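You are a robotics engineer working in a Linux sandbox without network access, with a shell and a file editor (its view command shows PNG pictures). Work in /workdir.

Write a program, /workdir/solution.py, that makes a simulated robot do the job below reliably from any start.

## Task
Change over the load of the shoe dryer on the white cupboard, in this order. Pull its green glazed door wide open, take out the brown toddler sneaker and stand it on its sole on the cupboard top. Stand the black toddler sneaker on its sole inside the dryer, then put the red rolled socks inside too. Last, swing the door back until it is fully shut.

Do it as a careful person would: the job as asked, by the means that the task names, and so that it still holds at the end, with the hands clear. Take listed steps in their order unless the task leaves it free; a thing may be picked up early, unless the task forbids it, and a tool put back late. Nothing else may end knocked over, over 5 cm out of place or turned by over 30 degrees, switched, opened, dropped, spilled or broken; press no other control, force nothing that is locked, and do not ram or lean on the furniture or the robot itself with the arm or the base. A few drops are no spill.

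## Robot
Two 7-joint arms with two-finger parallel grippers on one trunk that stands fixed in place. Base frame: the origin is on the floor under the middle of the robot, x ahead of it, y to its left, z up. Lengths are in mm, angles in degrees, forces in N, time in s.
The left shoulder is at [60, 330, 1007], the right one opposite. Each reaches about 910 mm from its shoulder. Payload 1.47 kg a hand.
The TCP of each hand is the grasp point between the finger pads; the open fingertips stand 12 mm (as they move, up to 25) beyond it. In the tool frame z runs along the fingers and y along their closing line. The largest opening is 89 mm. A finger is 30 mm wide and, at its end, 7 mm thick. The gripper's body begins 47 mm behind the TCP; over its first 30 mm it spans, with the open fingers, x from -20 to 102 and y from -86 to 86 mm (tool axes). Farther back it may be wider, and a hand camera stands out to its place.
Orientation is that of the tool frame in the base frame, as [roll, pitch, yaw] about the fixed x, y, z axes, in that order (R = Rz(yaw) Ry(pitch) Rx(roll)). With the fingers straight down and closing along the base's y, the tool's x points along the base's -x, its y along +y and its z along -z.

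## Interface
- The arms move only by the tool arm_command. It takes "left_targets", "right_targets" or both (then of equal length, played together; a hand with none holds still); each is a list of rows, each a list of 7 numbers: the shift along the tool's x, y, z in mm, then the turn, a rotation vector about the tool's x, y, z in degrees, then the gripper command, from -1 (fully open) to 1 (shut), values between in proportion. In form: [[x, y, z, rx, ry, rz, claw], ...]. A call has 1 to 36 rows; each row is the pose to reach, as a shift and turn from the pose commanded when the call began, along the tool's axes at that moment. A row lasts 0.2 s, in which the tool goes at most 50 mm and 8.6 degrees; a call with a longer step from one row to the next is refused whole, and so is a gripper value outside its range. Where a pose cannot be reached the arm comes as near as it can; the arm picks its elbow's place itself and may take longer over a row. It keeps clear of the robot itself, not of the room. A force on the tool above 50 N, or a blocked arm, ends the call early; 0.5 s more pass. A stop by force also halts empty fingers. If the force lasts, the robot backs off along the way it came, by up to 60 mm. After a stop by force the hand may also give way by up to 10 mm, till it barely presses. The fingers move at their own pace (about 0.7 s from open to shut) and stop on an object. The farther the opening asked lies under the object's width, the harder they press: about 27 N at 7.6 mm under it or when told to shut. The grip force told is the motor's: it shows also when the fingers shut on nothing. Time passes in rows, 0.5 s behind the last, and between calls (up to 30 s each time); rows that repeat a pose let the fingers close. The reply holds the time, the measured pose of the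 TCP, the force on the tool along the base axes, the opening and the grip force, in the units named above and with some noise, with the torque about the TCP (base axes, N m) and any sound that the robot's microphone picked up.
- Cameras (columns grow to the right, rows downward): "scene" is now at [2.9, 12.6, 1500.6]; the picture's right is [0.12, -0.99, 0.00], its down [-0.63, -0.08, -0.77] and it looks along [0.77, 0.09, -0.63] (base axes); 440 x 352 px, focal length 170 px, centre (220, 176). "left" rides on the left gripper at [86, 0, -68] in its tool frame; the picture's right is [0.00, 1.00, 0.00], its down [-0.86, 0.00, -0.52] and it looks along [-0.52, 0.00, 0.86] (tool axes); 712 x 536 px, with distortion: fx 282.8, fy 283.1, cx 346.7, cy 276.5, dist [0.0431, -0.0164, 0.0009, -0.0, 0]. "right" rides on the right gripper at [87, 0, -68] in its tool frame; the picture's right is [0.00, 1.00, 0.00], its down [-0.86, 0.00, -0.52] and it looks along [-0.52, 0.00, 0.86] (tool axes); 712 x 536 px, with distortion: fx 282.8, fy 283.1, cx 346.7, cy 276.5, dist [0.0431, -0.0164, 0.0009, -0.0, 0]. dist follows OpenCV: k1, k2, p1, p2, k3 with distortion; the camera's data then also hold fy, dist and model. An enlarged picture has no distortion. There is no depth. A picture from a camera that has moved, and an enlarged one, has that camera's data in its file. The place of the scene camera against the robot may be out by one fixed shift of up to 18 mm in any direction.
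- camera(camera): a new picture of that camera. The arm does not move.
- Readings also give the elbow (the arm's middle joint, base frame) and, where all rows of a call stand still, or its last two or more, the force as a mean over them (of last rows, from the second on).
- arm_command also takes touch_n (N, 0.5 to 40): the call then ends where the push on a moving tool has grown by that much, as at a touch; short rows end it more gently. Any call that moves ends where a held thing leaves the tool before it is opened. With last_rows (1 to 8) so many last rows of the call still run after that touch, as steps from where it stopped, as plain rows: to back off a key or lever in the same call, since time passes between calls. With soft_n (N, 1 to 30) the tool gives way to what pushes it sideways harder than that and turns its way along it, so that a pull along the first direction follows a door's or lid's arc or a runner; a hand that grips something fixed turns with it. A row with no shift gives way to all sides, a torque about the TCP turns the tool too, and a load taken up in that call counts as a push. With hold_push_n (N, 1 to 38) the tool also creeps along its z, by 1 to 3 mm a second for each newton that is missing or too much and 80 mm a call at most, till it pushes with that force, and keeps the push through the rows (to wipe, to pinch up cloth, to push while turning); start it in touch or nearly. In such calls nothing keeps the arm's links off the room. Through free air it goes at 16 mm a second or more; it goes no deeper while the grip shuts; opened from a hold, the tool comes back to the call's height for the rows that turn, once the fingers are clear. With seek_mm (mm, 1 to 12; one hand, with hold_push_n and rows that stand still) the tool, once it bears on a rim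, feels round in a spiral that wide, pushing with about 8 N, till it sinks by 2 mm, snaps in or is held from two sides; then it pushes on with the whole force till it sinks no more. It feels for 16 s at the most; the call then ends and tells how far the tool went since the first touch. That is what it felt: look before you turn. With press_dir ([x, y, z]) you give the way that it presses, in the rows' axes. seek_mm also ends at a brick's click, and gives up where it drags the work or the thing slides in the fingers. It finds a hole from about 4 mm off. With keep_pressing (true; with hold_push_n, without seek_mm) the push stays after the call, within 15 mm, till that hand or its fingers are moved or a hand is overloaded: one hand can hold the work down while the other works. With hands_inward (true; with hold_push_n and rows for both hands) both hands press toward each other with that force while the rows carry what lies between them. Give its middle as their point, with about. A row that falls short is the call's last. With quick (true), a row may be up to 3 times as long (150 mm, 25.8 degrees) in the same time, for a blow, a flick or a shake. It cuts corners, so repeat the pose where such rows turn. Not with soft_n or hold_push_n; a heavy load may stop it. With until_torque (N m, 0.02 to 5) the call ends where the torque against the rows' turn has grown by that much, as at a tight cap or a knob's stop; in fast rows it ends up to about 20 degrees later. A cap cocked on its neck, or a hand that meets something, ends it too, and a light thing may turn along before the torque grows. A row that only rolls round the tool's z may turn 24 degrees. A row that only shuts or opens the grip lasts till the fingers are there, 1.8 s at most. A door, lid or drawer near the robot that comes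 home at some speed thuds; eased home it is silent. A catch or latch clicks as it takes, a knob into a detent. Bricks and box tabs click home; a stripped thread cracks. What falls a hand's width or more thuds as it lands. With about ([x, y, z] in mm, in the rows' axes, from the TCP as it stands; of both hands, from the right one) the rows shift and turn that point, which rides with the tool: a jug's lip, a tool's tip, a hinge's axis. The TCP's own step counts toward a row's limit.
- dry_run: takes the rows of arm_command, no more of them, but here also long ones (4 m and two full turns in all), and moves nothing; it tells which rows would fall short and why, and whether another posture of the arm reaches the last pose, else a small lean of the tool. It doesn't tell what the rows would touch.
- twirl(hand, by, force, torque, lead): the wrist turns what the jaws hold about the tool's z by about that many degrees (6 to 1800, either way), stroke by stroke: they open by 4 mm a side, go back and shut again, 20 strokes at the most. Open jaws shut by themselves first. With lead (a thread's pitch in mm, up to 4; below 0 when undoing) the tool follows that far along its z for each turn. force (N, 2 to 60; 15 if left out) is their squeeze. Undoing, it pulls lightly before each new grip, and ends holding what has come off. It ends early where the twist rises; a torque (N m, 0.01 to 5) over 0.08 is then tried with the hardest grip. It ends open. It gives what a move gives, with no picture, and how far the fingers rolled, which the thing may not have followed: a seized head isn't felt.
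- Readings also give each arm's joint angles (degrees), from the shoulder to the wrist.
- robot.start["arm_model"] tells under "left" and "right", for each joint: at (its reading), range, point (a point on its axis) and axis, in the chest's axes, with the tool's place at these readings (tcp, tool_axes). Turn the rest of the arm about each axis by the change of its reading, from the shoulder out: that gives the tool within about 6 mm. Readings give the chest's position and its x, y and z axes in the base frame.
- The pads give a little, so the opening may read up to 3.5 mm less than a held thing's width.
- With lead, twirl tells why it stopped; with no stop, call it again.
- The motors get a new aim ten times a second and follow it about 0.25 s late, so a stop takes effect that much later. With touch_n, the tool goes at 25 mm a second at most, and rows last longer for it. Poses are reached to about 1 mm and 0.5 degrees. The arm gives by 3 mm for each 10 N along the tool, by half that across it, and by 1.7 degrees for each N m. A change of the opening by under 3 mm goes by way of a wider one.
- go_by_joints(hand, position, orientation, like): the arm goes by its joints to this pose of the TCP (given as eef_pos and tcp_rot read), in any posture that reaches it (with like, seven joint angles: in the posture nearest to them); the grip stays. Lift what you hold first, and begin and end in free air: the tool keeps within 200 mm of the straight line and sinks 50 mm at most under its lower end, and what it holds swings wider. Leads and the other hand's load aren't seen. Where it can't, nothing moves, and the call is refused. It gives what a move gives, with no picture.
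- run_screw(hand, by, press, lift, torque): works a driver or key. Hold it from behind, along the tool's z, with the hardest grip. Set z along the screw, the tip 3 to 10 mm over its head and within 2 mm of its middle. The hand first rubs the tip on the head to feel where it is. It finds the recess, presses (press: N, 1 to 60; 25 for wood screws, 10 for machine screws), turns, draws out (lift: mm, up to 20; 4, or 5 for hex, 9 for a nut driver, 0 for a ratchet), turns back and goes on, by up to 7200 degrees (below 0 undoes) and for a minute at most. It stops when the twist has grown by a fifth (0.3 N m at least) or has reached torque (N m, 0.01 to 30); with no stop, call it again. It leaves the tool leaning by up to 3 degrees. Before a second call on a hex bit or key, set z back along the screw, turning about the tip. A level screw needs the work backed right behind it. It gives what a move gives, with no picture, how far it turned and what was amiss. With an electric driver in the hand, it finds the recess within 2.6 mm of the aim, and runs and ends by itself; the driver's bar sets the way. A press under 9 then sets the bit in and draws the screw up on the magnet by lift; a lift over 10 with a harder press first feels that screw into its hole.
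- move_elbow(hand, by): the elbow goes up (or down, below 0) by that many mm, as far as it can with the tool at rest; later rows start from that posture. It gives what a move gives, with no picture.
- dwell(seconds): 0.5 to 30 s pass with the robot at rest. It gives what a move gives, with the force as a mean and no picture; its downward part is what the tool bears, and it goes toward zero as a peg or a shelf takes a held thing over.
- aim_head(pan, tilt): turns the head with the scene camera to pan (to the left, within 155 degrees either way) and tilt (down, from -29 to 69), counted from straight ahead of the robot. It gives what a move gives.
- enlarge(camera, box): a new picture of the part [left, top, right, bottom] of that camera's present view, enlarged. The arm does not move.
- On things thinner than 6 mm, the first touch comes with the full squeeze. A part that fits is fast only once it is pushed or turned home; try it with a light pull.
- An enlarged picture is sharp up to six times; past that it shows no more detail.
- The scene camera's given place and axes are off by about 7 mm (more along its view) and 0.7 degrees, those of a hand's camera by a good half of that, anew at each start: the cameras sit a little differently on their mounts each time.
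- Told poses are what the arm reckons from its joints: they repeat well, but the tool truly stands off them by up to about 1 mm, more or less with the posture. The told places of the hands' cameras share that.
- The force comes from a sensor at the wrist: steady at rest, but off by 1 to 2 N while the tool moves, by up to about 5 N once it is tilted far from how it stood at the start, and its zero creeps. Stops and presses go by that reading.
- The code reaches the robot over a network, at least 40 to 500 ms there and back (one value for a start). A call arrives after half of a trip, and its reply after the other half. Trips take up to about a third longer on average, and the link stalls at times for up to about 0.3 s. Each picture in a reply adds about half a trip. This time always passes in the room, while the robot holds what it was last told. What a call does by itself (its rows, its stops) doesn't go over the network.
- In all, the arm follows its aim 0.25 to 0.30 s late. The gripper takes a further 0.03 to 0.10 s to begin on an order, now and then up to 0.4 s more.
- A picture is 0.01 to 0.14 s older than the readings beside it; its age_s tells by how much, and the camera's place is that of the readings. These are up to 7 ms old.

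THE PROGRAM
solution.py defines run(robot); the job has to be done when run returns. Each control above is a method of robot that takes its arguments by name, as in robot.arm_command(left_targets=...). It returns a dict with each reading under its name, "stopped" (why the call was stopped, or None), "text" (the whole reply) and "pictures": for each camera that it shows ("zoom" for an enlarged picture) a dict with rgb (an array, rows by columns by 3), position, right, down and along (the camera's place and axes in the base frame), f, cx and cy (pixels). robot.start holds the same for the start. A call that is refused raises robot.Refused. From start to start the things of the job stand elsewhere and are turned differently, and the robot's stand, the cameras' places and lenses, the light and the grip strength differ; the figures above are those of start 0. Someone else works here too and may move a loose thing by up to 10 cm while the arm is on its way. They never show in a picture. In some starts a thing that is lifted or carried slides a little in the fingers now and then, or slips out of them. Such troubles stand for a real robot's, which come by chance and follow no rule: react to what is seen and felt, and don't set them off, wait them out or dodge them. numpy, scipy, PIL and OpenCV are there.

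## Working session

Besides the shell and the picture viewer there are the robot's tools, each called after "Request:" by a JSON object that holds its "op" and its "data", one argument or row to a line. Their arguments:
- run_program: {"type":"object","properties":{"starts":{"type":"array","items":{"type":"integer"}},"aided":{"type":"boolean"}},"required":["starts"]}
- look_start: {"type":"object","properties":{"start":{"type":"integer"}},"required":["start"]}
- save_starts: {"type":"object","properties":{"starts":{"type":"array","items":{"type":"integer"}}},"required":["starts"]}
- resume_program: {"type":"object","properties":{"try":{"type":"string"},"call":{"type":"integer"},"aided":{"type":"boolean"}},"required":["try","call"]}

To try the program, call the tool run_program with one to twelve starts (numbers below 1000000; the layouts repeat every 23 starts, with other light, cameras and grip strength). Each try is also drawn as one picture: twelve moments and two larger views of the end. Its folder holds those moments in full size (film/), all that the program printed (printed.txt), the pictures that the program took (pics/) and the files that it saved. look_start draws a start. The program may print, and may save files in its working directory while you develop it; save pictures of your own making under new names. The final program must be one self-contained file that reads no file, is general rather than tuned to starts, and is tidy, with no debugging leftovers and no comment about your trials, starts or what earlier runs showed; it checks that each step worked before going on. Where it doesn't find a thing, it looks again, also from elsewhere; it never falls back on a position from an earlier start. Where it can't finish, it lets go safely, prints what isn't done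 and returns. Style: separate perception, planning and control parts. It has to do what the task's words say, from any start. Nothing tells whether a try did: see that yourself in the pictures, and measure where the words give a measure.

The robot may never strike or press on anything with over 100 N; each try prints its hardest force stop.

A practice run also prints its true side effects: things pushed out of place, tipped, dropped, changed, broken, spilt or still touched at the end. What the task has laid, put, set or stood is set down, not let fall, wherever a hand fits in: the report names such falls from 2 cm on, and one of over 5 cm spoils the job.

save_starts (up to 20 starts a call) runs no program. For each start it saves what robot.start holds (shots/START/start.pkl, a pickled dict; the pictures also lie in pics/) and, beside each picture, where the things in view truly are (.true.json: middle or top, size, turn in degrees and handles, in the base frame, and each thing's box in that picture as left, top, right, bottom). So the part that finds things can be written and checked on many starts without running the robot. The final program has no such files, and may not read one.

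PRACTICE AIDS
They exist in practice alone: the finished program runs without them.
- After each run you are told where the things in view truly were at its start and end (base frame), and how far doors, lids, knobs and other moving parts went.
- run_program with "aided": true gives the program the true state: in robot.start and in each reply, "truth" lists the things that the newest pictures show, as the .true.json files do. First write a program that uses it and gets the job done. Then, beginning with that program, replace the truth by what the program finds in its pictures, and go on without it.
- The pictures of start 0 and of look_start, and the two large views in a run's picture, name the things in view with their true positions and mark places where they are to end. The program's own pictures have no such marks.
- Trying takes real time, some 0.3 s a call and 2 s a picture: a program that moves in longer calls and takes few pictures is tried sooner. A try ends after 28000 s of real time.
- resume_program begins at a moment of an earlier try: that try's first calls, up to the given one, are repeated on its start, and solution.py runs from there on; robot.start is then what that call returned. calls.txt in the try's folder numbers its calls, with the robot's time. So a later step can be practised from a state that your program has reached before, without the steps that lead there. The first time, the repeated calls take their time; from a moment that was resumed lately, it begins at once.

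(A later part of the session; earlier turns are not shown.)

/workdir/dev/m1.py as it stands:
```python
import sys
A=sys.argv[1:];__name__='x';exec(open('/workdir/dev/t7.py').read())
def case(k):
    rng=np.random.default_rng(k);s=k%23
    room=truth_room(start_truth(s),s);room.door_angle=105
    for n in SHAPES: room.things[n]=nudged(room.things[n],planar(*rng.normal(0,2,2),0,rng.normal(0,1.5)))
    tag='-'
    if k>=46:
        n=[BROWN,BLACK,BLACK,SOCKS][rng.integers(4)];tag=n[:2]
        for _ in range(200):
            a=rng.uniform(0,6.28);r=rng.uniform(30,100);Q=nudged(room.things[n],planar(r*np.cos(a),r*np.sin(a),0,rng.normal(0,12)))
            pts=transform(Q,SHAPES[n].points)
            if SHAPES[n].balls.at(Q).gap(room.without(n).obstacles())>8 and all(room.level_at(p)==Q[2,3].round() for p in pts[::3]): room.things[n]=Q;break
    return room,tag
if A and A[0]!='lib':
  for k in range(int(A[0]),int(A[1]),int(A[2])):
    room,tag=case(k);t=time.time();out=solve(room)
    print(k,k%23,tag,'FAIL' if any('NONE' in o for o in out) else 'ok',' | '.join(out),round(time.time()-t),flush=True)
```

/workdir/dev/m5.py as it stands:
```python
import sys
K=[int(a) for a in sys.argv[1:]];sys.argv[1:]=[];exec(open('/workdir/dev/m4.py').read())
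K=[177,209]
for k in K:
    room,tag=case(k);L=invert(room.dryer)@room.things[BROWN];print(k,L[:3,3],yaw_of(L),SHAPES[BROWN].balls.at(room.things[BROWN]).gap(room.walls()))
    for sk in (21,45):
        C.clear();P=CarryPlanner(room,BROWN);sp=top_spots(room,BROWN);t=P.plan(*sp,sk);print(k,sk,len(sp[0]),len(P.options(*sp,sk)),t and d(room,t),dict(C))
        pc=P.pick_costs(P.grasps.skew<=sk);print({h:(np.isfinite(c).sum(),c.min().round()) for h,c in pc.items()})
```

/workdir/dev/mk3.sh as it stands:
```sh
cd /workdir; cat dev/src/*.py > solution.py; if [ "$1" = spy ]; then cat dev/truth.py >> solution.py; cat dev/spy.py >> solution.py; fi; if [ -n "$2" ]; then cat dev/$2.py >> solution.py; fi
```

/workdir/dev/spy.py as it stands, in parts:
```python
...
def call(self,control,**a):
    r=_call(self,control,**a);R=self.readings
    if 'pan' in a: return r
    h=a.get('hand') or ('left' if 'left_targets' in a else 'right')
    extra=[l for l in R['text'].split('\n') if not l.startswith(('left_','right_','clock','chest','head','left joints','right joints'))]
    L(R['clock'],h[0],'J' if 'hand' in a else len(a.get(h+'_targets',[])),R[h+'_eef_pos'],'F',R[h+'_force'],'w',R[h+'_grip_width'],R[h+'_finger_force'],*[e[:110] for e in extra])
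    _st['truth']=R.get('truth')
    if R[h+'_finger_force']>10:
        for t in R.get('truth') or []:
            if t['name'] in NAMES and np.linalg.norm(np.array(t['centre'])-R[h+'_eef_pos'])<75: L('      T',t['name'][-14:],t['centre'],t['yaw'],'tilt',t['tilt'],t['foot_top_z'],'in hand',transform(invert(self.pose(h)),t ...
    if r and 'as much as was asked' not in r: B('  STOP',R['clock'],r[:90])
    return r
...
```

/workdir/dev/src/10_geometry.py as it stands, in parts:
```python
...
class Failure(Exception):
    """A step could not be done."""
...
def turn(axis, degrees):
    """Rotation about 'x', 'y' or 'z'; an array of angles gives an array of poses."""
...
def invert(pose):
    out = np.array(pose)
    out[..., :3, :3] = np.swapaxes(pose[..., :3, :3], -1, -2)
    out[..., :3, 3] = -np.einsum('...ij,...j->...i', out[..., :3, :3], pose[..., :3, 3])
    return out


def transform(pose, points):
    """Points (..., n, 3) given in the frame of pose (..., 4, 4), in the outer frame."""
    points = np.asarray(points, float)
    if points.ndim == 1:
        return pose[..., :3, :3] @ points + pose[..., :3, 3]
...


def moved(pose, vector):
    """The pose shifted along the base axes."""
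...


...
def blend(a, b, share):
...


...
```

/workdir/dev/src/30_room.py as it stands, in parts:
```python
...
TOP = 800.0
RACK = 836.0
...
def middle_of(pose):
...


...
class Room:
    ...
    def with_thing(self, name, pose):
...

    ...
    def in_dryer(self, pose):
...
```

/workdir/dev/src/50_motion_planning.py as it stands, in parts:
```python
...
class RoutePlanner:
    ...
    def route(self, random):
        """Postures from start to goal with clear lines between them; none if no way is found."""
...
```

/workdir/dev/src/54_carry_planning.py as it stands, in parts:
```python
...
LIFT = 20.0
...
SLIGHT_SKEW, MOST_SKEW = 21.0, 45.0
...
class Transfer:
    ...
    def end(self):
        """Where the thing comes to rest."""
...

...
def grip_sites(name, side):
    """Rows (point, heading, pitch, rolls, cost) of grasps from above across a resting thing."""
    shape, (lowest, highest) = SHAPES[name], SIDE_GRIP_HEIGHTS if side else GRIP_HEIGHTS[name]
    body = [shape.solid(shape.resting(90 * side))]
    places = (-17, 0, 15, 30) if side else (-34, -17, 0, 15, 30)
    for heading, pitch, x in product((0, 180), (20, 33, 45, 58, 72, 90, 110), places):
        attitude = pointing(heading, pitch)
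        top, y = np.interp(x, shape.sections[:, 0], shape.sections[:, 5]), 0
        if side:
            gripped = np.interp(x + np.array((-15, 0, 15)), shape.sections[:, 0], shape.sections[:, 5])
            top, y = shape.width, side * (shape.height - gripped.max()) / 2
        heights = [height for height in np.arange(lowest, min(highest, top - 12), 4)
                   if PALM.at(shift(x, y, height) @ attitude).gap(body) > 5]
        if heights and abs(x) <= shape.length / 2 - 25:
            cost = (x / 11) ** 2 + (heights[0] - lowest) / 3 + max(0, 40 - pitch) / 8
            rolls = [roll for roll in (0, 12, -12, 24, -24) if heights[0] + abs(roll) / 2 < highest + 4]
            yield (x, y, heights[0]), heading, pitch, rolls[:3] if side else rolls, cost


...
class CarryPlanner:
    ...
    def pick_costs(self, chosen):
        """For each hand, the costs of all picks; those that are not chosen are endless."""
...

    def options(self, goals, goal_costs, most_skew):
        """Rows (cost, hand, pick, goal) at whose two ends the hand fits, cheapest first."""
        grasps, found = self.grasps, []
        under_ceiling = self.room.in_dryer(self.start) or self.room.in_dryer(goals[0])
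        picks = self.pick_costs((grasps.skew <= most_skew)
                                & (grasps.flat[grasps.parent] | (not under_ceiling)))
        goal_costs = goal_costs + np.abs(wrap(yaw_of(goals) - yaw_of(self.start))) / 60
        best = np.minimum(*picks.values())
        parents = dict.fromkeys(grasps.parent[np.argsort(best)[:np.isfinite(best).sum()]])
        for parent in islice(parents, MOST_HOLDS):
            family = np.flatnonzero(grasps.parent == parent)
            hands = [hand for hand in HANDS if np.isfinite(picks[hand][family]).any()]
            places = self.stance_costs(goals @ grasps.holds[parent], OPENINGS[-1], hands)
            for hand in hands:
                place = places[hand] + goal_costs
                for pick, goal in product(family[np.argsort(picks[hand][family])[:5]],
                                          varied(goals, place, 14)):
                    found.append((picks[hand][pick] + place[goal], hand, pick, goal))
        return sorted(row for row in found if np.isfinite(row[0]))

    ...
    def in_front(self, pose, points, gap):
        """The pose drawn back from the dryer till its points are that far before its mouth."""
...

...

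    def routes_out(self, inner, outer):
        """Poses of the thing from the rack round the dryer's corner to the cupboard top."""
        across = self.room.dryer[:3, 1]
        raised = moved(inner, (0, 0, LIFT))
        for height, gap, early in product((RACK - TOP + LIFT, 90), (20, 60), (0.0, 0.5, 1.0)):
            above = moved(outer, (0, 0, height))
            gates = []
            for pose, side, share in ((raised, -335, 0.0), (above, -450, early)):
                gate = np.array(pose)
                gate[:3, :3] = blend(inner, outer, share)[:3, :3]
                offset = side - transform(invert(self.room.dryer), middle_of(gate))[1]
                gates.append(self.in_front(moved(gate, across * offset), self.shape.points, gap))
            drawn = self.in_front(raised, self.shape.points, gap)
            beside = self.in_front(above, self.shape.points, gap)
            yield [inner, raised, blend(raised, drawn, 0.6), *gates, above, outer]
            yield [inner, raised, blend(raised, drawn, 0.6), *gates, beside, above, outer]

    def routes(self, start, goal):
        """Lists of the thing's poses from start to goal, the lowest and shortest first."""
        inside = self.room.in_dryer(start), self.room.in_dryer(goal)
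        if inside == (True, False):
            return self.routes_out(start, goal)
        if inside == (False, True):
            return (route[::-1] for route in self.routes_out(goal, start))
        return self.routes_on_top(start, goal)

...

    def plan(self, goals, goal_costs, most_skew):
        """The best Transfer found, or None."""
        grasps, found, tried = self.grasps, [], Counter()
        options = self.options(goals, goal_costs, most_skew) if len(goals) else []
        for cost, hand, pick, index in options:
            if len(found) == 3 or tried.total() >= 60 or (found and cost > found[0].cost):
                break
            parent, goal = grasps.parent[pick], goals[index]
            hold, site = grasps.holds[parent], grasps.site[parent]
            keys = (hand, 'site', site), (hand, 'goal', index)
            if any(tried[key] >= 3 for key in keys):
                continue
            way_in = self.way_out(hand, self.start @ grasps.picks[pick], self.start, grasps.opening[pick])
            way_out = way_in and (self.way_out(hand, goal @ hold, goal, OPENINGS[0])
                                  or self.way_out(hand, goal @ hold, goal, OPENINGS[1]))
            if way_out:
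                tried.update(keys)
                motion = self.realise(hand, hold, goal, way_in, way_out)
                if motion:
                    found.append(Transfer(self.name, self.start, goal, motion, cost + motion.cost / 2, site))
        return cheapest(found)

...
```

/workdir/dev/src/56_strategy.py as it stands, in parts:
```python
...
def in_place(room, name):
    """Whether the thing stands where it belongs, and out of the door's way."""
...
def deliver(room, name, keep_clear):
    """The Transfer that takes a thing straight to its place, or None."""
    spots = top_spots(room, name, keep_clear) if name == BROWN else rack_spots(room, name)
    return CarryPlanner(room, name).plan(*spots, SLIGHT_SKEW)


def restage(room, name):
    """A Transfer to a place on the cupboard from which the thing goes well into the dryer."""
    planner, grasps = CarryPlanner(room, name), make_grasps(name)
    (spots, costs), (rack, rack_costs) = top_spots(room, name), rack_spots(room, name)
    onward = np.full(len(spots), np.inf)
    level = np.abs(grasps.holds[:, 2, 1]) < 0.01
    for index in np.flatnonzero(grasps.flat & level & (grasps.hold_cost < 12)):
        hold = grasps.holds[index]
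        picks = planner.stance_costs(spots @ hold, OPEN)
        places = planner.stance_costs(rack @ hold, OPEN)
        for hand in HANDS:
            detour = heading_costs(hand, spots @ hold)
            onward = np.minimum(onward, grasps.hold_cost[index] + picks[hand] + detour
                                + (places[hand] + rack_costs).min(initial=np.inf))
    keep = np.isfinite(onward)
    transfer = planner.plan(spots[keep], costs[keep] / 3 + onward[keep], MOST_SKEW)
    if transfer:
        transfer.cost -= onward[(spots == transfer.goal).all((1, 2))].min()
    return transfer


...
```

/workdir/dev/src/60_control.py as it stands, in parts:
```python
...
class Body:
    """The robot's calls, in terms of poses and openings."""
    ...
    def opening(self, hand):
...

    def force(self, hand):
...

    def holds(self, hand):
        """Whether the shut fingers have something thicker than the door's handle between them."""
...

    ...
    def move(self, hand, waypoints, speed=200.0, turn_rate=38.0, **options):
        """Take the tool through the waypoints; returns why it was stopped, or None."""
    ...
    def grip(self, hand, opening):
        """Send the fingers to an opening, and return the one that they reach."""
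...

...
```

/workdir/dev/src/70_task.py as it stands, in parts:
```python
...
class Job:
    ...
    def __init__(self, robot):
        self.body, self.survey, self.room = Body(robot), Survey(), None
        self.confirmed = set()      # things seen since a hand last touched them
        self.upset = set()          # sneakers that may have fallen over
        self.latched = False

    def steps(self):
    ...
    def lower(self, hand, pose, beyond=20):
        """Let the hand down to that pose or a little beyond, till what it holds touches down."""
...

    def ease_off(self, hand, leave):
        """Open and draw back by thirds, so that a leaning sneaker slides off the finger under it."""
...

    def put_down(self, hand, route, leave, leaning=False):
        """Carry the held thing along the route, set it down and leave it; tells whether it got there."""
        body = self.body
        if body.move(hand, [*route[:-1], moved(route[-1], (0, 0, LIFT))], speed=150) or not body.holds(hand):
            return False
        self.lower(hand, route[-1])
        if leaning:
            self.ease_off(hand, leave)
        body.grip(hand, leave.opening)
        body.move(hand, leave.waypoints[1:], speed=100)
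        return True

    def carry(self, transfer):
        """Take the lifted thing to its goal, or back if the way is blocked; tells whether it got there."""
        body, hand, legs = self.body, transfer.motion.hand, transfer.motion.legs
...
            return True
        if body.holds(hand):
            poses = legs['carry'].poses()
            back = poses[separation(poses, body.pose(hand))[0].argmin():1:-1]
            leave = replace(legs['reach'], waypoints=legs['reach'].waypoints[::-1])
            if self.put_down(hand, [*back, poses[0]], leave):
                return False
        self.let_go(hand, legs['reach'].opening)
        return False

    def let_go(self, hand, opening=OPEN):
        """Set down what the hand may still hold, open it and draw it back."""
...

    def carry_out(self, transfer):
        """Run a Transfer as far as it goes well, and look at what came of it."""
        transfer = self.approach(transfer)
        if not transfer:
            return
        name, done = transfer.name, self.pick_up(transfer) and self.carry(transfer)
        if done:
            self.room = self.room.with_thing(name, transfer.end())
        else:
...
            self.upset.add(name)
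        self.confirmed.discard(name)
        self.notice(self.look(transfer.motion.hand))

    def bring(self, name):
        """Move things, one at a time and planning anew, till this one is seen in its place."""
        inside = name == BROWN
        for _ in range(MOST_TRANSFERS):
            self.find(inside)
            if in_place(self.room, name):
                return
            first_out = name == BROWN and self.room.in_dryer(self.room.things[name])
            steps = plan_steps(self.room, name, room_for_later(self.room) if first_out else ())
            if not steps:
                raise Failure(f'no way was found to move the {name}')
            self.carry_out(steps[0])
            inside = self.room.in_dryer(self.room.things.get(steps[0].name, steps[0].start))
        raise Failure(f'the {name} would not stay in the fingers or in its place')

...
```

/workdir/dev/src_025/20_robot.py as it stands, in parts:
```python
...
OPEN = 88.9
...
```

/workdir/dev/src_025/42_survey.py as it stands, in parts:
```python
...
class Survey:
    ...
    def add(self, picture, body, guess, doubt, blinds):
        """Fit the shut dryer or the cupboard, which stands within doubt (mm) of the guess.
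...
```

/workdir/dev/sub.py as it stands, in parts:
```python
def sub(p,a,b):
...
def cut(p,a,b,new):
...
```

```bash
cd /workdir/dev && pkill -f m1.py; cat o1.txt o2.txt | wc -l; grep -h FAIL o1.txt o2.txt | cut -c1-200; cat > e8.py <<'EOF'
from sub import *
C='src/54_carry_planning.py';S='src/56_strategy.py'
cut(C,'    def routes_out','    def routes(self','''    def routes_out(self, inner, outer):
        """Poses of the thing from the rack round the dryer's corner to the cupboard top."""
        def drawn_out(pose, low, high, gap):
            side = transform(invert(self.room.dryer), middle_of(pose))[1]
            pose = moved(pose, self.room.dryer[:3, 1] * (np.clip(side, low, high) - side))
            return self.in_front(pose, self.shape.points, gap)

        raised = moved(inner, (0, 0, LIFT))
        for height, gap, early in product((RACK - TOP + LIFT, 90), (20, 60), (0.0, 0.5, 1.0)):
            above = moved(outer, (0, 0, height))
            turned = np.array(above)
            turned[:3, :3] = blend(inner, outer, early)[:3, :3]
            round_corner = [inner, raised, blend(raised, drawn_out(raised, -300, -100, gap), 0.6),
                            drawn_out(raised, -335, -335, gap), drawn_out(turned, -450, -450, gap)]
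            yield [*round_corner, above, outer]
            yield [*round_corner, self.in_front(above, self.shape.points, gap), above, outer]

''')
sub(C,'''    def options(self, goals, goal_costs, most_skew):''','''    def options(self, goals, goal_costs):''')
sub(C,'''        under_ceiling = self.room.in_dryer(self.start) or self.room.in_dryer(goals[0])
        picks = self.pick_costs((grasps.skew <= most_skew)
''','''        inward = self.room.in_dryer(goals[0])
        under_ceiling = inward or self.room.in_dryer(self.start)
        picks = self.pick_costs((grasps.skew <= (SLIGHT_SKEW if inward else MOST_SKEW))
''')
sub(C,"def plan(self, goals, goal_costs, most_skew)","def plan(self, goals, goal_costs)")
sub(C,"self.options(goals, goal_costs, most_skew)","self.options(goals, goal_costs)")
sub(S,", SLIGHT_SKEW)",")")
sub(S,", MOST_SKEW)",")")
sub('m5.py',"for sk in (21,45)","for sk in (45,)")
sub('m5.py',"P.plan(*sp,sk)","P.plan(*sp)")
sub('m5.py',"P.options(*sp,sk)","P.options(*sp)")
EOF
python3 e8.py;  export OMP_NUM_THREADS=1 OPENBLAS_NUM_THREADS=1; python3 m5.py
```

```text
183
177 16 br FAIL br NONE | bl r c22 x15 h34 p160 sk0 r0 a0 w89 (111,-160,-135) | re r c16 x15 h30 p135 sk10 r0 a0 w89 (79,-280,180) 15
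209 2 br FAIL br NONE | bl r c25 x-17 h46 p45 sk0 r0 a0 w89 (122,-140,0) | re r c24 x15 h36 p136 sk10 r12 a0 w89 (101,-260,-165) 26
177 [ 160.6 -335.8  836. ] -168.990005664645 12.072552805157613
177 45 1085 0 None {}
{'right': (np.int64(0), np.float64(inf)), 'left': (np.int64(0), np.float64(inf))}
209 [ 150.8 -338.5  836. ] 164.05967223515256 10.215638924991879
209 45 781 367 br r c37 x30 h32 p148 sk10 r12 a8 w89 (39,-473,180) {('way', True, True): 12, ('way', False, False): 12, ('way', True, False): 10, ('way', False, True): 6, ('route', True): 10, ('route', False): 4}
{'right': (np.int64(38), np.float64(19.0)), 'left': (np.int64(56), np.float64(19.0))}
```

```bash
cd /workdir && ls runs/014_start16; grep -rl "tipped" runs/014_start16 | head; sed -n '/PLAN t177/,$p' runs/014_start16/log.txt | grep -v " J " | cut -c1-200 | head -60
```

```text
calls.txt
film
film.png
log.txt
pics
printed.txt
shot00.pkl
shot01.pkl
shot02.pkl
shot03.pkl
shot04.pkl
shot05.pkl
shot06.pkl
shot07.pkl
shot08.pkl
shot09.pkl
shot10.pkl
shot11.pkl
shot12.pkl
shot13.pkl
shot14.pkl
shot15.pkl
shot16.pkl
shot17.pkl
shot18.pkl
shot19.pkl
shot20.pkl
shot21.pkl
shot22.pkl
shot23.pkl
shot24.pkl
shot25.pkl
shot26.pkl
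shot27.pkl
shot28.pkl
shot29.pkl
shot30.pkl
shot31.pkl
shot32.pkl
shot33.pkl
shot34.pkl
shot35.pkl
shot36.pkl
solution.py
PLAN t177 red s r c25 x15 h30 p147 sk10 in
   SHOT 23 right approach<carry_out<carry_out
  seen red socks shot 23 err [-0.8 -3.4 -0.5] tilt 0 changed [1.5 3. ] judge 0.99 0.98
197.2 r 5 [619.1, -339.4, 862.6] F [-0.7, 0.0, -0.4] w 88.9 0.1
   SHOT 24 right approach<carry_out<carry_out
  seen red socks shot 24 err [-1.9 -1.2  1. ] tilt 44 changed [72.8  1.5] judge 0.86 0.94
200.2 r 3 [617.5, -341.7, 924.5] F [-1.1, 0.1, -0.2] w 88.9 0.0
PLAN t200 red s l c8 x-17 h30 p45 sk0 in
   SHOT 25 left approach<carry_out<carry_out
  seen red socks shot 25 err [ 0.  -2.4 -0.5] tilt 48 changed [2.2 1.5] judge 1.02 0.96
213.7 l 4 [499.6, -256.3, 872.0] F [-0.3, -0.1, 0.5] w 88.9 0.0
   SHOT 26 left approach<carry_out<carry_out
  seen red socks shot 26 err [-1.  -3.4 -0.5] tilt 48 changed [1.4 0. ] judge 1.01 0.94
217.6 l 3 [517.8, -292.6, 830.0] F [-0.1, 0.4, 0.4] w 88.9 0.1
   SHOT 27 left pick_up<carry_out<carry_out
220.3 l 1 [518.7, -293.2, 832.9] F [-0.3, -0.8, 4.1] w 39.2 23.8
      T rolled socks [529.0, -312.0, 833.0] -62.0 tilt 48 [787.0, 879.0] in hand [15.2 -0.1 15.1]
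   SHOT 28 left pick_up<carry_out<carry_out
222.0 l 3 [518.0, -292.4, 846.1] F [-0.4, 0.4, 0.1] w 38.9 22.8
      T rolled socks [528.0, -312.0, 846.0] -62.0 tilt 47 [800.0, 892.0] in hand [15.6  0.5 15.5]
   SHOT 29 left pick_up<carry_out<carry_out
226.3 l 16 [700.1, -129.7, 886.6] F [-0.4, 0.0, 0.3] w 38.9 22.7
      T rolled socks [714.0, -146.0, 887.0] -51.0 tilt 47 [841.0, 932.0] in hand [15.4 -0.4 14.9]
   SHOT 30 left put_down<carry_out<carry_out
228.9 l 12 [700.1, -130.8, 868.8] F [0.1, 0.2, 1.0] w 38.9 22.5 stopped in row 8 (left hand): the force on the tool changed by as much as was asked; the commanded pose now li
      T rolled socks [714.0, -148.0, 869.0] -51.0 tilt 47 [823.0, 915.0] in hand [15.8  0.1 15.5]
230.3 l 1 [700.0, -130.7, 868.4] F [-0.1, 0.5, 0.7] w 88.9 0.0
232.2 l 5 [658.1, -85.7, 911.5] F [-0.2, 0.1, 0.6] w 88.9 0.1
   SHOT 31 left carry_out<carry_out<bring
  seen black sneaker shot 31 err [-0.  -0.4 -1.4] tilt 0 changed [1. 0.] judge 0.71 0.59
  seen red socks shot 31 err [ 0.4 -3.2  0.1] tilt 48 changed [5. 0.] judge 1.01 0.94
   SHOT 32 left views<find<check_load
  seen black sneaker shot 32 err [-1.  -0.3 -1.4] tilt 0 changed [1. 0.] judge 0.97 0.59
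  seen red socks shot 32 err [ 6.4 -3.2  0.1] tilt 48 changed [6. 0.] judge 1.01 0.96
   SHOT 33 right views<find<check_load
  seen brown sneaker shot 33 err [ 0.3 -3.4  0.6] tilt 0 changed [2.8 0. ] judge 1.00 0.94
247.7 l 1 [358.7, 469.0, 1282.8] F [-0.3, 0.4, 0.5] w 69.8 0.1
251.4 l 3 [618.6, 373.4, 1124.1] F [-0.6, 0.2, 0.6] w 69.8 0.0
253.5 l 2 [617.9, 373.8, 1089.2] F [-0.2, 0.3, 0.2] w 69.8 0.0
254.9 l 1 [617.8, 374.0, 1089.0] F [-0.2, 0.5, 0.6] w 27.7 0.0
259.6 l 20 [536.4, 42.5, 1089.4] F [-0.4, 0.5, 0.4] w 27.7 0.0
261.0 l 1 [536.3, 42.4, 1089.4] F [-0.4, 0.5, 0.5] w 69.8 0.1
262.3 l 3 [536.0, 42.0, 1159.4] F [-0.4, 0.1, 0.3] w 69.8 0.0
   SHOT 34 left check_door<move_by_edge<shut_door
  door left seen 35.5 expected 35.0 true [35.2] shot 34
   SHOT 35 right move_by_handle<shut_door<run
276.9 r 1 [425.0, 109.8, 1008.8] F [-0.4, 0.2, 0.5] w 50.0 0.1
278.3 r 3 [440.3, 86.6, 980.5] F [-0.6, 0.2, 0.5] w 50.0 0.1
280.3 r 2 [453.7, 69.6, 959.8] F [-0.3, 0.3, 0.4] w 50.0 0.1
281.6 r 1 [451.5, 69.9, 958.7] F [-4.8, -0.9, 1.1] w 11.9 26.8
284.8 r 12 [546.2, -109.1, 958.7] F [-2.2, -1.6, 0.2] w 11.9 27.2
289.2 r 23 [565.2, -127.8, 958.9] F [-4.8, -1.7, 1.1] w 11.9 26.9 heard: click stopped in row 18 (right hand): the force on the tool changed by as much as was asked; the commanded pose now 
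290.9 r 1 [565.2, -127.9, 958.9] F [-0.6, 0.2, 0.3] w 50.4 0.1
292.2 r 3 [519.6, -109.7, 1008.3] F [-0.9, 0.1, 0.6] w 50.4 0.0
   SHOT 36 right check_door<move_by_handle<shut_door
  door right seen 0.0 expected 0.0 true [0.0] shot 36
```

```bash
cd /workdir && awk '{printf "%s:%s:%s ", $1,$2,substr($4,1,1)} END{print ""}' runs/025_start24/calls.txt | fold -w 200; cat > dev/xr.py <<'EOF'
def run(robot):
    print(robot.start['text'][:900]); print([ (t['name'],t['centre'],t['yaw'],t['tilt']) for t in robot.start.get('truth',[]) if 'sneaker' in t['name'] or 'socks' in t['name']])
EOF
sh dev/mk3.sh no xr
```

```text
1:1.8:a 2:4.2:g 3:6.6:g 4:8.5:a 5:11.1:g 6:13.5:g 7:13.8:c 8:14.9:c 9:15.4:e 10:18.6:g 11:20.6:g 12:21.0:c 13:24.0:g 14:25.9:g 15:26.3:c 16:33.1:g 17:34.9:g 18:35.2:c 19:37.7:a 20:39.2:a 21:41.2:a 22:
42.7:a 23:46.2:a 24:48.1:a 25:49.6:a 26:49.9:c 27:53.7:g 28:55.1:g 29:56.5:g 30:58.6:g 31:61.2:g 32:62.4:a 33:64.3:g 34:65.9:g 35:67.3:g 36:68.8:a 37:71.1:a 38:72.6:a 39:76.9:a 40:78.4:a 41:79.8:a 42:
80.2:c 43:83.0:g 44:85.3:g 45:86.7:g 46:88.0:g 47:89.5:g 48:90.8:g 49:92.1:a 50:92.5:c 51:101.6:g 52:103.1:g 53:104.8:g 54:106.8:g 55:110.3:g 56:111.9:g 57:113.4:g 58:114.7:g 59:116.2:g 60:118.4:g 61:
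120.7:g 62:122.2:g 63:123.8:g 64:125.3:a 65:125.6:c 66:127.7:a 67:128.1:c 68:131.9:a 69:134.0:a 70:135.7:a 71:141.2:a 72:143.6:a 73:145.1:a 74:147.6:a 75:147.9:c 76:153.5:g 77:154.9:g 78:157.2:g 79:15
8.7:g 80:161.4:g 81:163.0:g 82:163.4:c 83:165.5:a 84:165.8:c 85:169.6:a 86:171.6:a 87:173.1:a 88:180.0:a 89:186.7:a 90:188.1:a 91:189.6:a 92:191.6:a 93:191.9:c 94:195.2:g 95:196.9:g 96:198.3:g 97:199.
7:g 98:201.1:g 99:202.4:g 100:202.8:c 101:204.5:g 102:205.9:g 103:208.1:g 104:209.4:g 105:211.4:g 106:213.1:g 107:214.9:g 108:217.1:g 109:218.5:g 110:220.7:g 111:221.1:c 112:223.2:g 113:224.8:g 114:22
6.3:g 115:227.7:g 116:229.3:g 117:231.4:g 118:233.8:g 119:236.2:g 120:237.6:g 121:239.0:g 122:240.3:g 123:241.7:g 124:243.2:g 125:244.7:g 126:245.0:c 127:249.4:g 128:251.4:g 129:253.2:g 130:253.6:c 13
1:256.4:a 132:256.8:c 133:260.4:a 134:262.5:a 135:264.0:a 136:271.7:a 137:274.3:a 138:275.8:a 139:278.0:a 140:278.4:c 141:283.4:g 142:284.9:g 143:286.4:g 144:287.9:g 145:289.5:g 146:291.7:g 147:293.2:
g 148:294.9:g 149:297.0:g 150:298.4:g 151:298.7:c 152:300.9:a 153:301.2:c 154:304.9:a 155:306.8:a 156:308.3:a 157:314.1:a 158:316.5:a 159:317.9:a 160:320.0:a 161:320.4:c 162:323.9:g 163:325.5:g 164:32
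7.7:g 165:329.1:g 166:330.6:g 167:332.1:g 168:334.9:g 169:337.1:g 170:339.4:g 171:340.9:g 172:342.4:g 173:343.8:g 174:344.2:c 175:347.0:g 176:348.5:g 177:351.0:g 178:353.0:g 179:356.1:g 180:356.4:c 18
1:360.3:g 182:362.4:a 183:364.6:g 184:366.0:a 185:368.3:a 186:369.8:a 187:373.5:a 188:375.0:a 189:376.5:a 190:376.8:c 191:381.0:g 192:382.4:g 193:384.2:g 194:386.6:g 195:388.9:g 196:390.4:g 197:392.4:
g 198:392.8:c 199:394.5:a 200:396.1:a 201:398.2:a 202:399.6:a 203:402.9:a 204:406.4:a 205:408.4:a 206:410.6:a 207:411.0:c 208:413.4:g 209:416.1:g 210:418.0:g 
```

Request:
{"op": "resume_program", "data": {
  "try": "025_start24",
  "call": 88,
  "aided": true
}}

```text
start 24: the program ran to its end; ended at 180 s after 0 calls; force stops 1, the hardest at 56 N; side effects: toddler black right tipped; toddler black right is still touched; picture: runs/030_start24/film.png
truly, at the start (base frame, mm): shoe dryer door middle [595.0, 73.0, 953.0], turned to 0.0 degrees (shut 0.0, open 110.0); right toddler suede sneaker middle [700.0, 17.0, 869.0], turned 172.0 degrees; shoe-care cupboard top top [805.0, 200.0, 800.0], turned -90.0 degrees; right toddler mesh sneaker middle [784.0, -349.0, 835.0], turned 90.0 degrees; shoe dryer top [766.0, 59.0, 836.0], turned 82.0 degrees; rolled socks middle [632.0, -342.0, 830.0], turned -103.0 degrees; start button of the shoe dryer middle [564.0, -64.0, 1128.0], slid to -0.0 (shut 0.0, open 4.0)
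truly, at the end (base frame, mm): shoe dryer door middle [421.0, 356.0, 953.0], turned to 104.5 degrees (shut 0.0, open 110.0); right toddler suede sneaker middle [752.0, -218.0, 833.0], turned -175.0 degrees; shoe-care cupboard top top [805.0, 200.0, 800.0], turned -90.0 degrees; right toddler mesh sneaker middle [594.0, 155.0, 897.0], turned 32.0 degrees; shoe dryer top [766.0, 59.0, 836.0], turned 82.0 degrees; rolled socks middle [632.0, -342.0, 830.0], turned -103.0 degrees; shoe dryer middle [782.0, 57.0, 977.0], turned 82.0 degrees; right kids boot middle [680.0, 360.0, 857.0], turned -180.0 degrees; start button of the shoe dryer middle [564.0, -64.0, 1128.0], slid to -0.0 (shut 0.0, open 4.0); left kids boot middle [680.0, 471.0, 857.0], turned 176.0 degrees
truly, parts that move: shoe dryer door turns from 0 (shut) to 110 (open) degrees: 0 at the start, 0 to 104.5 on the way, 104.5 at the end; start button of the shoe dryer slides from 0 (shut) to 4 (open) mm: -0 at the start, -0 to -0 on the way, -0 at the end; right shoe-care cupboard door turns from 0 (shut) to 108 (open) degrees: 0 at the start, 0 to 0 on the way, 0 at the end
clock: 180.0
left_eef_pos: [358.2, 469.0, 1282.8]
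left_tcp_rot: [-180.0, -34.9, 24.8]
left_force: [-0.2, 0.0, -0.2]
left_wrist_torque: [0.01, -0.05, 0.0]
left_grip_width: 89.0
left_finger_force: 0.0
left_joint angles: [-23.8, -44.9, -0.5, 114.9, -0.7, 75.1, 0.4]
left_elbow: [-95.0, 261.8, 1252.1]
right_eef_pos: [582.5, 148.1, 917.6]
right_tcp_rot: [-176.8, -44.4, 22.3]
right_force: [-2.0, 0.2, 1.4]
right_wrist_torque: [0.1, 0.13, 0.1]
right_grip_width: 41.6
right_finger_force: 21.9
right_joint angles: [92.5, 47.7, -54.5, 99.5, 63.6, 14.0, -18.8]
right_elbow: [92.0, -90.9, 1182.1]
right joints allow a turn about the tool's z of: [200.0, -250.0]
chest position: [-0.2, 0.3, 1006.9]
chest axes: [[1.0, 0.0, 0.0002], [0.0, 1.0, -0.0001], [-0.0002, 0.0001, 1.0]]
head pan, tilt: [10.9, 47.8]
stops so far: 1, the hardest at 56 N
stopped in row 31 (right hand): the force on the tool passed its lim
[('right toddler suede sneaker', [752.0, -218.0, 833.0], -175.0, 0), ('right toddler mesh sneaker', [594.0, 155.0, 897.0], 32.0, 48), ('rolled socks', [632.0, -342.0, 830.0], -103.0, 0)]
```

```bash
cd /workdir && cat > dev/xr.py <<'EOF'
def run(robot):
    np.set_printoptions(precision=1,suppress=True,linewidth=170)
    b=Body(robot);h='right';b.claw[h]=1.0
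    def say(s):
        t=[t for t in b.readings['truth'] if 'mesh' in t['name']];print(s,b.readings['clock'],b.pose(h)[:3,3],b.force(h),b.opening(h),(b.readings['stopped'] or '')[:30],t and (t[0]['centre'],t[0]['yaw'],t[0]['tilt'],t[0]['foot_top_z'][0]))
    say('start')
    g=b.pose(h);g[2,3]=838
    b.move(h,[moved(g,(0,0,-20))],speed=20,touch_n=3);say('touch')
    b.move(h,[g],speed=20,touch_n=10);say('press')
    b.grip(h,OPEN);say('open')
EOF
sh dev/mk3.sh no xr
```

```text
(no output)
```

Request:
{"op": "resume_program", "data": {
  "try": "025_start24",
  "call": 89,
  "aided": true
}}

```text
start 24: the program ran to its end; ended at 192 s after 3 calls; force stops 0; side effects: toddler black right tipped; sock pair tipped; toddler black right is still touched; toddler black right does not stay where it was left; picture: runs/031_start24/film.png
truly, at the start (base frame, mm): shoe dryer door middle [595.0, 73.0, 953.0], turned to 0.0 degrees (shut 0.0, open 110.0); right toddler suede sneaker middle [700.0, 17.0, 869.0], turned 172.0 degrees; shoe-care cupboard top top [805.0, 200.0, 800.0], turned -90.0 degrees; right toddler mesh sneaker middle [784.0, -349.0, 835.0], turned 90.0 degrees; shoe dryer top [766.0, 59.0, 836.0], turned 82.0 degrees; rolled socks middle [632.0, -342.0, 830.0], turned -103.0 degrees; start button of the shoe dryer middle [564.0, -64.0, 1128.0], slid to -0.0 (shut 0.0, open 4.0)
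truly, at the end (base frame, mm): shoe dryer door middle [402.0, 304.0, 953.0], turned to 98.3 degrees (shut 0.0, open 110.0); right toddler suede sneaker middle [752.0, -218.0, 833.0], turned -175.0 degrees; shoe-care cupboard top top [805.0, 200.0, 800.0], turned -90.0 degrees; right toddler mesh sneaker middle [827.0, -433.0, 881.0], turned -117.0 degrees; shoe dryer top [766.0, 46.0, 836.0], turned 85.0 degrees; rolled socks middle [799.0, -403.0, 833.0], turned -55.0 degrees; shoe dryer cord middle [982.0, -281.0, 833.0]; shoe dryer plug middle [1038.0, -340.0, 960.0], turned -90.0 degrees
truly, parts that move: shoe dryer door turns from 0 (shut) to 110 (open) degrees: 0 at the start, 0 to 104.5 on the way, 98.3 at the end; start button of the shoe dryer slides from 0 (shut) to 4 (open) mm: -0 at the start, -0 to -0 on the way, -0 at the end
start 186.5 [ 829.4 -398.5  931. ] [ 0.9  0.4 -1. ] 39.7  ([824.0, -428.0, 899.0], -102.0, 130, 817.0)
touch 188.3 [ 830.2 -398.3  922.2] [ 0.1 -0.3 -0.7] 39.7 stopped in row 5 (right hand): ([825.0, -427.0, 890.0], -101.0, 130, 809.0)
press 190.6 [ 829.8 -397.2  912.3] [-0.4  0.   0.9] 40.0 stopped in row 7 (right hand): ([824.0, -428.0, 881.0], -102.0, 133, 801.0)
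open 192.0 [ 829.9 -397.7  912. ] [0.4 0.1 1.7] 88.3  ([827.0, -433.0, 882.0], -117.0, 127, 800.0)
```

```bash
cd /workdir && cat > dev/xr.py <<'EOF'
def run(robot):
    np.set_printoptions(precision=1,suppress=True,linewidth=170)
    b=Body(robot);h='right';b.claw[h]=1.0
    def say(s):
        t=[t for t in b.readings['truth'] if 'mesh' in t['name']];print(s,b.readings['clock'],b.pose(h)[:3,3],b.force(h),b.opening(h),(b.readings['stopped'] or '')[:30],t and (t[0]['centre'],t[0]['yaw'],t[0]['tilt'],t[0]['foot_top_z'][0]))
    say('start')
    g=moved(b.pose(h),(0,0,-20))@turn('y',-22)
    b.move(h,[moved(b.pose(h),(0,0,40)),moved(g,(0,0,60))]);say('pitched')
    b.move(h,[moved(g,(0,0,-20))],speed=20,touch_n=3);say('touch')
    b.move(h,[g],speed=20,touch_n=10);say('press')
    b.grip(h,OPEN);say('open')
EOF
sh dev/mk3.sh no xr
```

```text
(no output)
```

Request:
{"op": "resume_program", "data": {
  "try": "025_start24",
  "call": 87,
  "aided": true
}}

```text
start 24: the program ran to its end; ended at 182 s after 4 calls; force stops 0; side effects: none; picture: runs/032_start24/film.png
truly, at the start (base frame, mm): shoe dryer door middle [595.0, 73.0, 953.0], turned to 0.0 degrees (shut 0.0, open 110.0); right toddler suede sneaker middle [700.0, 17.0, 869.0], turned 172.0 degrees; shoe-care cupboard top top [805.0, 200.0, 800.0], turned -90.0 degrees; right toddler mesh sneaker middle [784.0, -349.0, 835.0], turned 90.0 degrees; shoe dryer top [766.0, 59.0, 836.0], turned 82.0 degrees; rolled socks middle [632.0, -342.0, 830.0], turned -103.0 degrees; start button of the shoe dryer middle [564.0, -64.0, 1128.0], slid to -0.0 (shut 0.0, open 4.0)
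truly, at the end (base frame, mm): shoe dryer door middle [421.0, 356.0, 953.0], turned to 104.5 degrees (shut 0.0, open 110.0); right toddler suede sneaker middle [752.0, -218.0, 833.0], turned -175.0 degrees; shoe-care cupboard top top [805.0, 200.0, 800.0], turned -90.0 degrees; right toddler mesh sneaker middle [792.0, -365.0, 835.0], turned 84.0 degrees; shoe dryer top [766.0, 59.0, 836.0], turned 82.0 degrees; rolled socks middle [632.0, -342.0, 830.0], turned -103.0 degrees; shoe dryer cord middle [974.0, -276.0, 834.0]; shoe dryer plug middle [1038.0, -340.0, 960.0], turned -90.0 degrees
truly, parts that move: shoe dryer door turns from 0 (shut) to 110 (open) degrees: 0 at the start, 0 to 104.5 on the way, 104.5 at the end; start button of the shoe dryer slides from 0 (shut) to 4 (open) mm: -0 at the start, -0 to -0 on the way, -0 at the end; right shoe-care cupboard door turns from 0 (shut) to 108 (open) degrees: 0 at the start, 0 to 0 on the way, 0 at the end
start 173.1 [ 786.  -382.2  863.4] [ 0.1  0.  -0.6] 39.7  ([792.0, -345.0, 844.0], 87.0, 12, 793.0)
pitched 174.9 [ 786.  -382.6  902.9] [ 0.2 -0.2 -1. ] 39.7  ([793.0, -356.0, 871.0], 82.0, 32, 802.0)
touch 176.8 [ 786.8 -381.2  893.5] [ 0.   0.1 -0.6] 39.7 stopped in row 5 (right hand): ([794.0, -354.0, 862.0], 82.0, 32, 792.0)
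press 180.1 [ 786.3 -385.2  862.1] [ 0.5 -0.7 -1.2] 39.7 stopped in row 12 (right hand) ([791.0, -358.0, 843.0], 87.0, 11, 794.0)
open 181.5 [ 786.6 -385.9  864.1] [0.2 0.2 0. ] 89.0  ([792.0, -365.0, 835.0], 84.0, 0, 800.0)
```

```bash
cd /workdir && cat > dev/s1.py <<'EOF'
import glob,re,os,collections
R=collections.defaultdict(list)
for d in sorted(glob.glob('/workdir/runs/*_start*')):
    k=int(d.split('/')[-1][:3])
    if not os.path.exists(d+'/log.txt') or k<13 or 16<=k<=24: continue
    t=open(d+'/log.txt').read()
    for blk in t.split('PLAN ')[1:]:
        head=blk.split('\n')[0]
        if 'lying' in blk[:200]: continue
        rows=re.findall(r'\] w ([\d.]+) ([\d.]+).*\n\s+T .*?\] (-?[\d.]+) tilt (\d+)',blk)
        m=re.search(r't\d+ (\w+).* x(-?\d+) h(\d+)',head)
        if len(rows)>2 and m[1]!='red': R[m[1],int(m[2])].append(f"{rows[1][3]}>{rows[2][3]}@{float(rows[1][1]):.0f}h{m[3]}"+('r' if k<29 and 'sk0' not in head else ''))
for k in sorted(R): print(k,' '.join(R[k]))
EOF
python3 dev/s1.py
```

```text
('black', -34) 7>5@24h38r 1>0@24h30r 7>7@25h44
('black', -17) 1>1@26h46r 0>0@29h46 0>0@27h46 1>1@24h46r 13>13@26h30r 12>7@27h30r 0>8@28h46 1>0@27h46 0>6@27h46 0>5@24h46
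('black', 0) 0>1@27h26 97>90@26h26r 0>0@24h38 2>11@28h26r 0>25@26h30r 9>14@27h46 9>8@24h46
('black', 15) 1>12@28h26r 0>12@28h26r 0>12@21h26r 0>12@28h26r 1>1@28h26 1>0@27h26 5>5@27h38 1>1@27h26 1>1@27h26 0>0@24h26
('black', 30) 0>1@27h26r
('brown', -17) 0>6@28h38 0>4@27h38
('brown', 0) 0>0@28h30 0>2@27h30 0>2@26h30 3>3@25h36 0>3@27h36 1>3@28h36 0>0@24h30
('brown', 15) 0>0@27h26r 0>3@27h26 0>1@28h26 1>2@24h26 1>0@29h26 0>1@27h26 1>0@22h26 1>0@27h26 0>3@24h26r 1>0@27h32 0>2@24h26 1>1@27h26 0>2@27h26
```

```bash
cd /workdir/dev && cat > e8.py <<'EOF'
from sub import *
C='src/54_carry_planning.py';T='src/70_task.py'
sub(C,"cost = (x / 11) ** 2 + (heights","cost = (x / 11) ** 2 + (x / 22) ** 4 + (heights")
cut(T,'    def put_down(self','    def carry(self','''    def put_down(self, hand, route, leave, leaning=False):
        """Carry the held thing along the route, set it down and leave it; tells whether it got there.

        The way through the dryer's mouth is gone slowly and ends at a touch.
        """
        body, way = self.body, [*route[:-1], moved(route[-1], (0, 0, LIFT))]
        stretches = [(way[:-3], {}), (way[-3:], {'touch_n': 12})] if self.room.in_dryer(route[-1]) else [(way, {})]
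        for waypoints, options in stretches:
            if (waypoints and body.move(hand, waypoints, speed=150, **options)) or not body.holds(hand):
                return False
        self.lower(hand, route[-1])
        if leaning:
            self.ease_off(hand, leave)
        elif body.holds(hand) and body.pose(hand)[2, 3] > route[-1][2, 3] + 5:
            # It hangs aslant and has touched down with one end: press it level.
            body.move(hand, [route[-1]], speed=20, touch_n=8)
        body.grip(hand, leave.opening)
        body.move(hand, leave.waypoints[1:], speed=100)
        return True

''')
sub(T,"""        self.upset = set()          # sneakers that may have fallen over
""","""        self.upset = set()          # sneakers that may have fallen over
        self.dropped = set()        # things that have left the fingers without being set down
""")
sub(T,"""        self.let_go(hand, legs['reach'].opening)
        return False
""","""        self.dropped.add(transfer.name)
        self.let_go(hand, legs['reach'].opening)
        return False
""")
sub(T,"""            self.room = self.room.with_thing(name, transfer.end())
""","""            self.room = self.room.with_thing(name, transfer.end())
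            self.dropped.discard(name)
""")
sub(T,"""            if in_place(self.room, name):
                return
""","""            placed = in_place(self.room, name)
            if placed and name not in self.dropped:
                return
""")
sub(T,"""            if not steps:
                raise Failure(f'no way""","""            if placed and not steps:
                return
            if not steps:
                raise Failure(f'no way""")
sub('spy.py',"    if r and 'as much as was asked' not in r:","    if r and ('as much as was asked' not in r or a.get('touch_n')==12):")
EOF
python3 e8.py; sed -n '/def put_down/,/def check_load/p' src/70_task.py
```

```text
    def put_down(self, hand, route, leave, leaning=False):
        """Carry the held thing along the route, set it down and leave it; tells whether it got there.

        The way through the dryer's mouth is gone slowly and ends at a touch.
        """
        body, way = self.body, [*route[:-1], moved(route[-1], (0, 0, LIFT))]
        stretches = [(way[:-3], {}), (way[-3:], {'touch_n': 12})] if self.room.in_dryer(route[-1]) else [(way, {})]
        for waypoints, options in stretches:
            if (waypoints and body.move(hand, waypoints, speed=150, **options)) or not body.holds(hand):
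                return False
        self.lower(hand, route[-1])
        if leaning:
            self.ease_off(hand, leave)
        elif body.holds(hand) and body.pose(hand)[2, 3] > route[-1][2, 3] + 5:
            # It hangs aslant and has touched down with one end: press it level.
            body.move(hand, [route[-1]], speed=20, touch_n=8)
        body.grip(hand, leave.opening)
        body.move(hand, leave.waypoints[1:], speed=100)
        return True

    def carry(self, transfer):
        """Take the lifted thing to its goal, or back if the way is blocked; tells whether it got there."""
        body, hand, legs = self.body, transfer.motion.hand, transfer.motion.legs
        if self.put_down(hand, legs['carry'].waypoints[1:], legs['leave'], leans(transfer.goal)):
            return True
        if body.holds(hand):
            poses = legs['carry'].poses()
            back = poses[separation(poses, body.pose(hand))[0].argmin():1:-1]
            leave = replace(legs['reach'], waypoints=legs['reach'].waypoints[::-1])
            if self.put_down(hand, [*back, poses[0]], leave):
                return False
        self.dropped.add(transfer.name)
        self.let_go(hand, legs['reach'].opening)
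        return False

    def let_go(self, hand, opening=OPEN):
        """Set down what the hand may still hold, open it and draw it back."""
        self.lower(hand, self.body.pose(hand), 110)
        self.body.grip(hand, opening)
        self.body.move(hand, [plan_retreat(self.room, hand, self.body.pose(hand), opening)], speed=80)

    def carry_out(self, transfer):
        """Run a Transfer as far as it goes well, and look at what came of it."""
        transfer = self.approach(transfer)
        if not transfer:
            return
        name, done = transfer.name, self.pick_up(transfer) and self.carry(transfer)
        if done:
            self.room = self.room.with_thing(name, transfer.end())
            self.dropped.discard(name)
        else:
            self.room.failed[name, transfer.site] += 1
        if not done or leans(transfer.goal):
            self.upset.add(name)
        self.confirmed.discard(name)
        self.notice(self.look(transfer.motion.hand))

    def bring(self, name):
        """Move things, one at a time and planning anew, till this one is seen in its place."""
        inside = name == BROWN
        for _ in range(MOST_TRANSFERS):
            self.find(inside)
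            placed = in_place(self.room, name)
            if placed and name not in self.dropped:
                return
            first_out = name == BROWN and self.room.in_dryer(self.room.things[name])
            steps = plan_steps(self.room, name, room_for_later(self.room) if first_out else ())
            if placed and not steps:
                return
            if not steps:
                raise Failure(f'no way was found to move the {name}')
            self.carry_out(steps[0])
            inside = self.room.in_dryer(self.room.things.get(steps[0].name, steps[0].start))
        raise Failure(f'the {name} would not stay in the fingers or in its place')

    def check_load(self):
```

```bash
cd /workdir && ls dev dev/src && cat dev/mk3.sh && sh dev/mk3.sh && wc solution.py && awk 'length>110 {print FILENAME": "FNR": "length}' dev/src/*.py
```

```text
dev:
ak.py
base.py
cam.py
ch.py
data.py
e3.py
e4.py
e5.py
e6.py
e7.py
e8.py
hull.py
hull0.npz
hull1.npz
kin.py
kin0.py
lay.py
lay0.png
lay1.png
lib.py
m0.png
m1.png
m1.py
m2.py
m3.py
m4.py
m5.py
mk.sh
mk2.sh
mk3.sh
mock0.py
mont.py
o1.txt
o2.txt
ov.py
p1.py
p2.py
p3.py
p4.py
p5.py
p6.py
p7.py
pl.py
q.py
q1.py
q2.py
q3.py
q4.py
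q5.py
r1.py
r2.py
r3.py
r4.py
r5.py
r6.py
rect.py
s1.py
s2.py
s3.py
sheet.png
sheet.py
sheet0.png
sol_025.py
spy.py
src
src_015
src_025
sub.py
summ.py
t1.py
t10.py
t11.py
t2.py
t3.py
t4.py
t5.py
t6.py
t7.py
t8.py
t9.py
tip.py
truth.py
xp.py
xr.py

dev/src:
10_geometry.py
20_robot.py
30_room.py
40_pictures.py
42_survey.py
44_things.py
50_motion_planning.py
52_door_planning.py
54_carry_planning.py
56_strategy.py
58_view_planning.py
60_control.py
70_task.py
cd /workdir; cat dev/src/*.py > solution.py; if [ "$1" = spy ]; then cat dev/truth.py >> solution.py; cat dev/spy.py >> solution.py; fi; if [ -n "$2" ]; then cat dev/$2.py >> solution.py; fi
  2360  12751 110825 solution.py
dev/src/54_carry_planning.py: 105: 113
dev/src/54_carry_planning.py: 114: 113
dev/src/70_task.py: 306: 115
```

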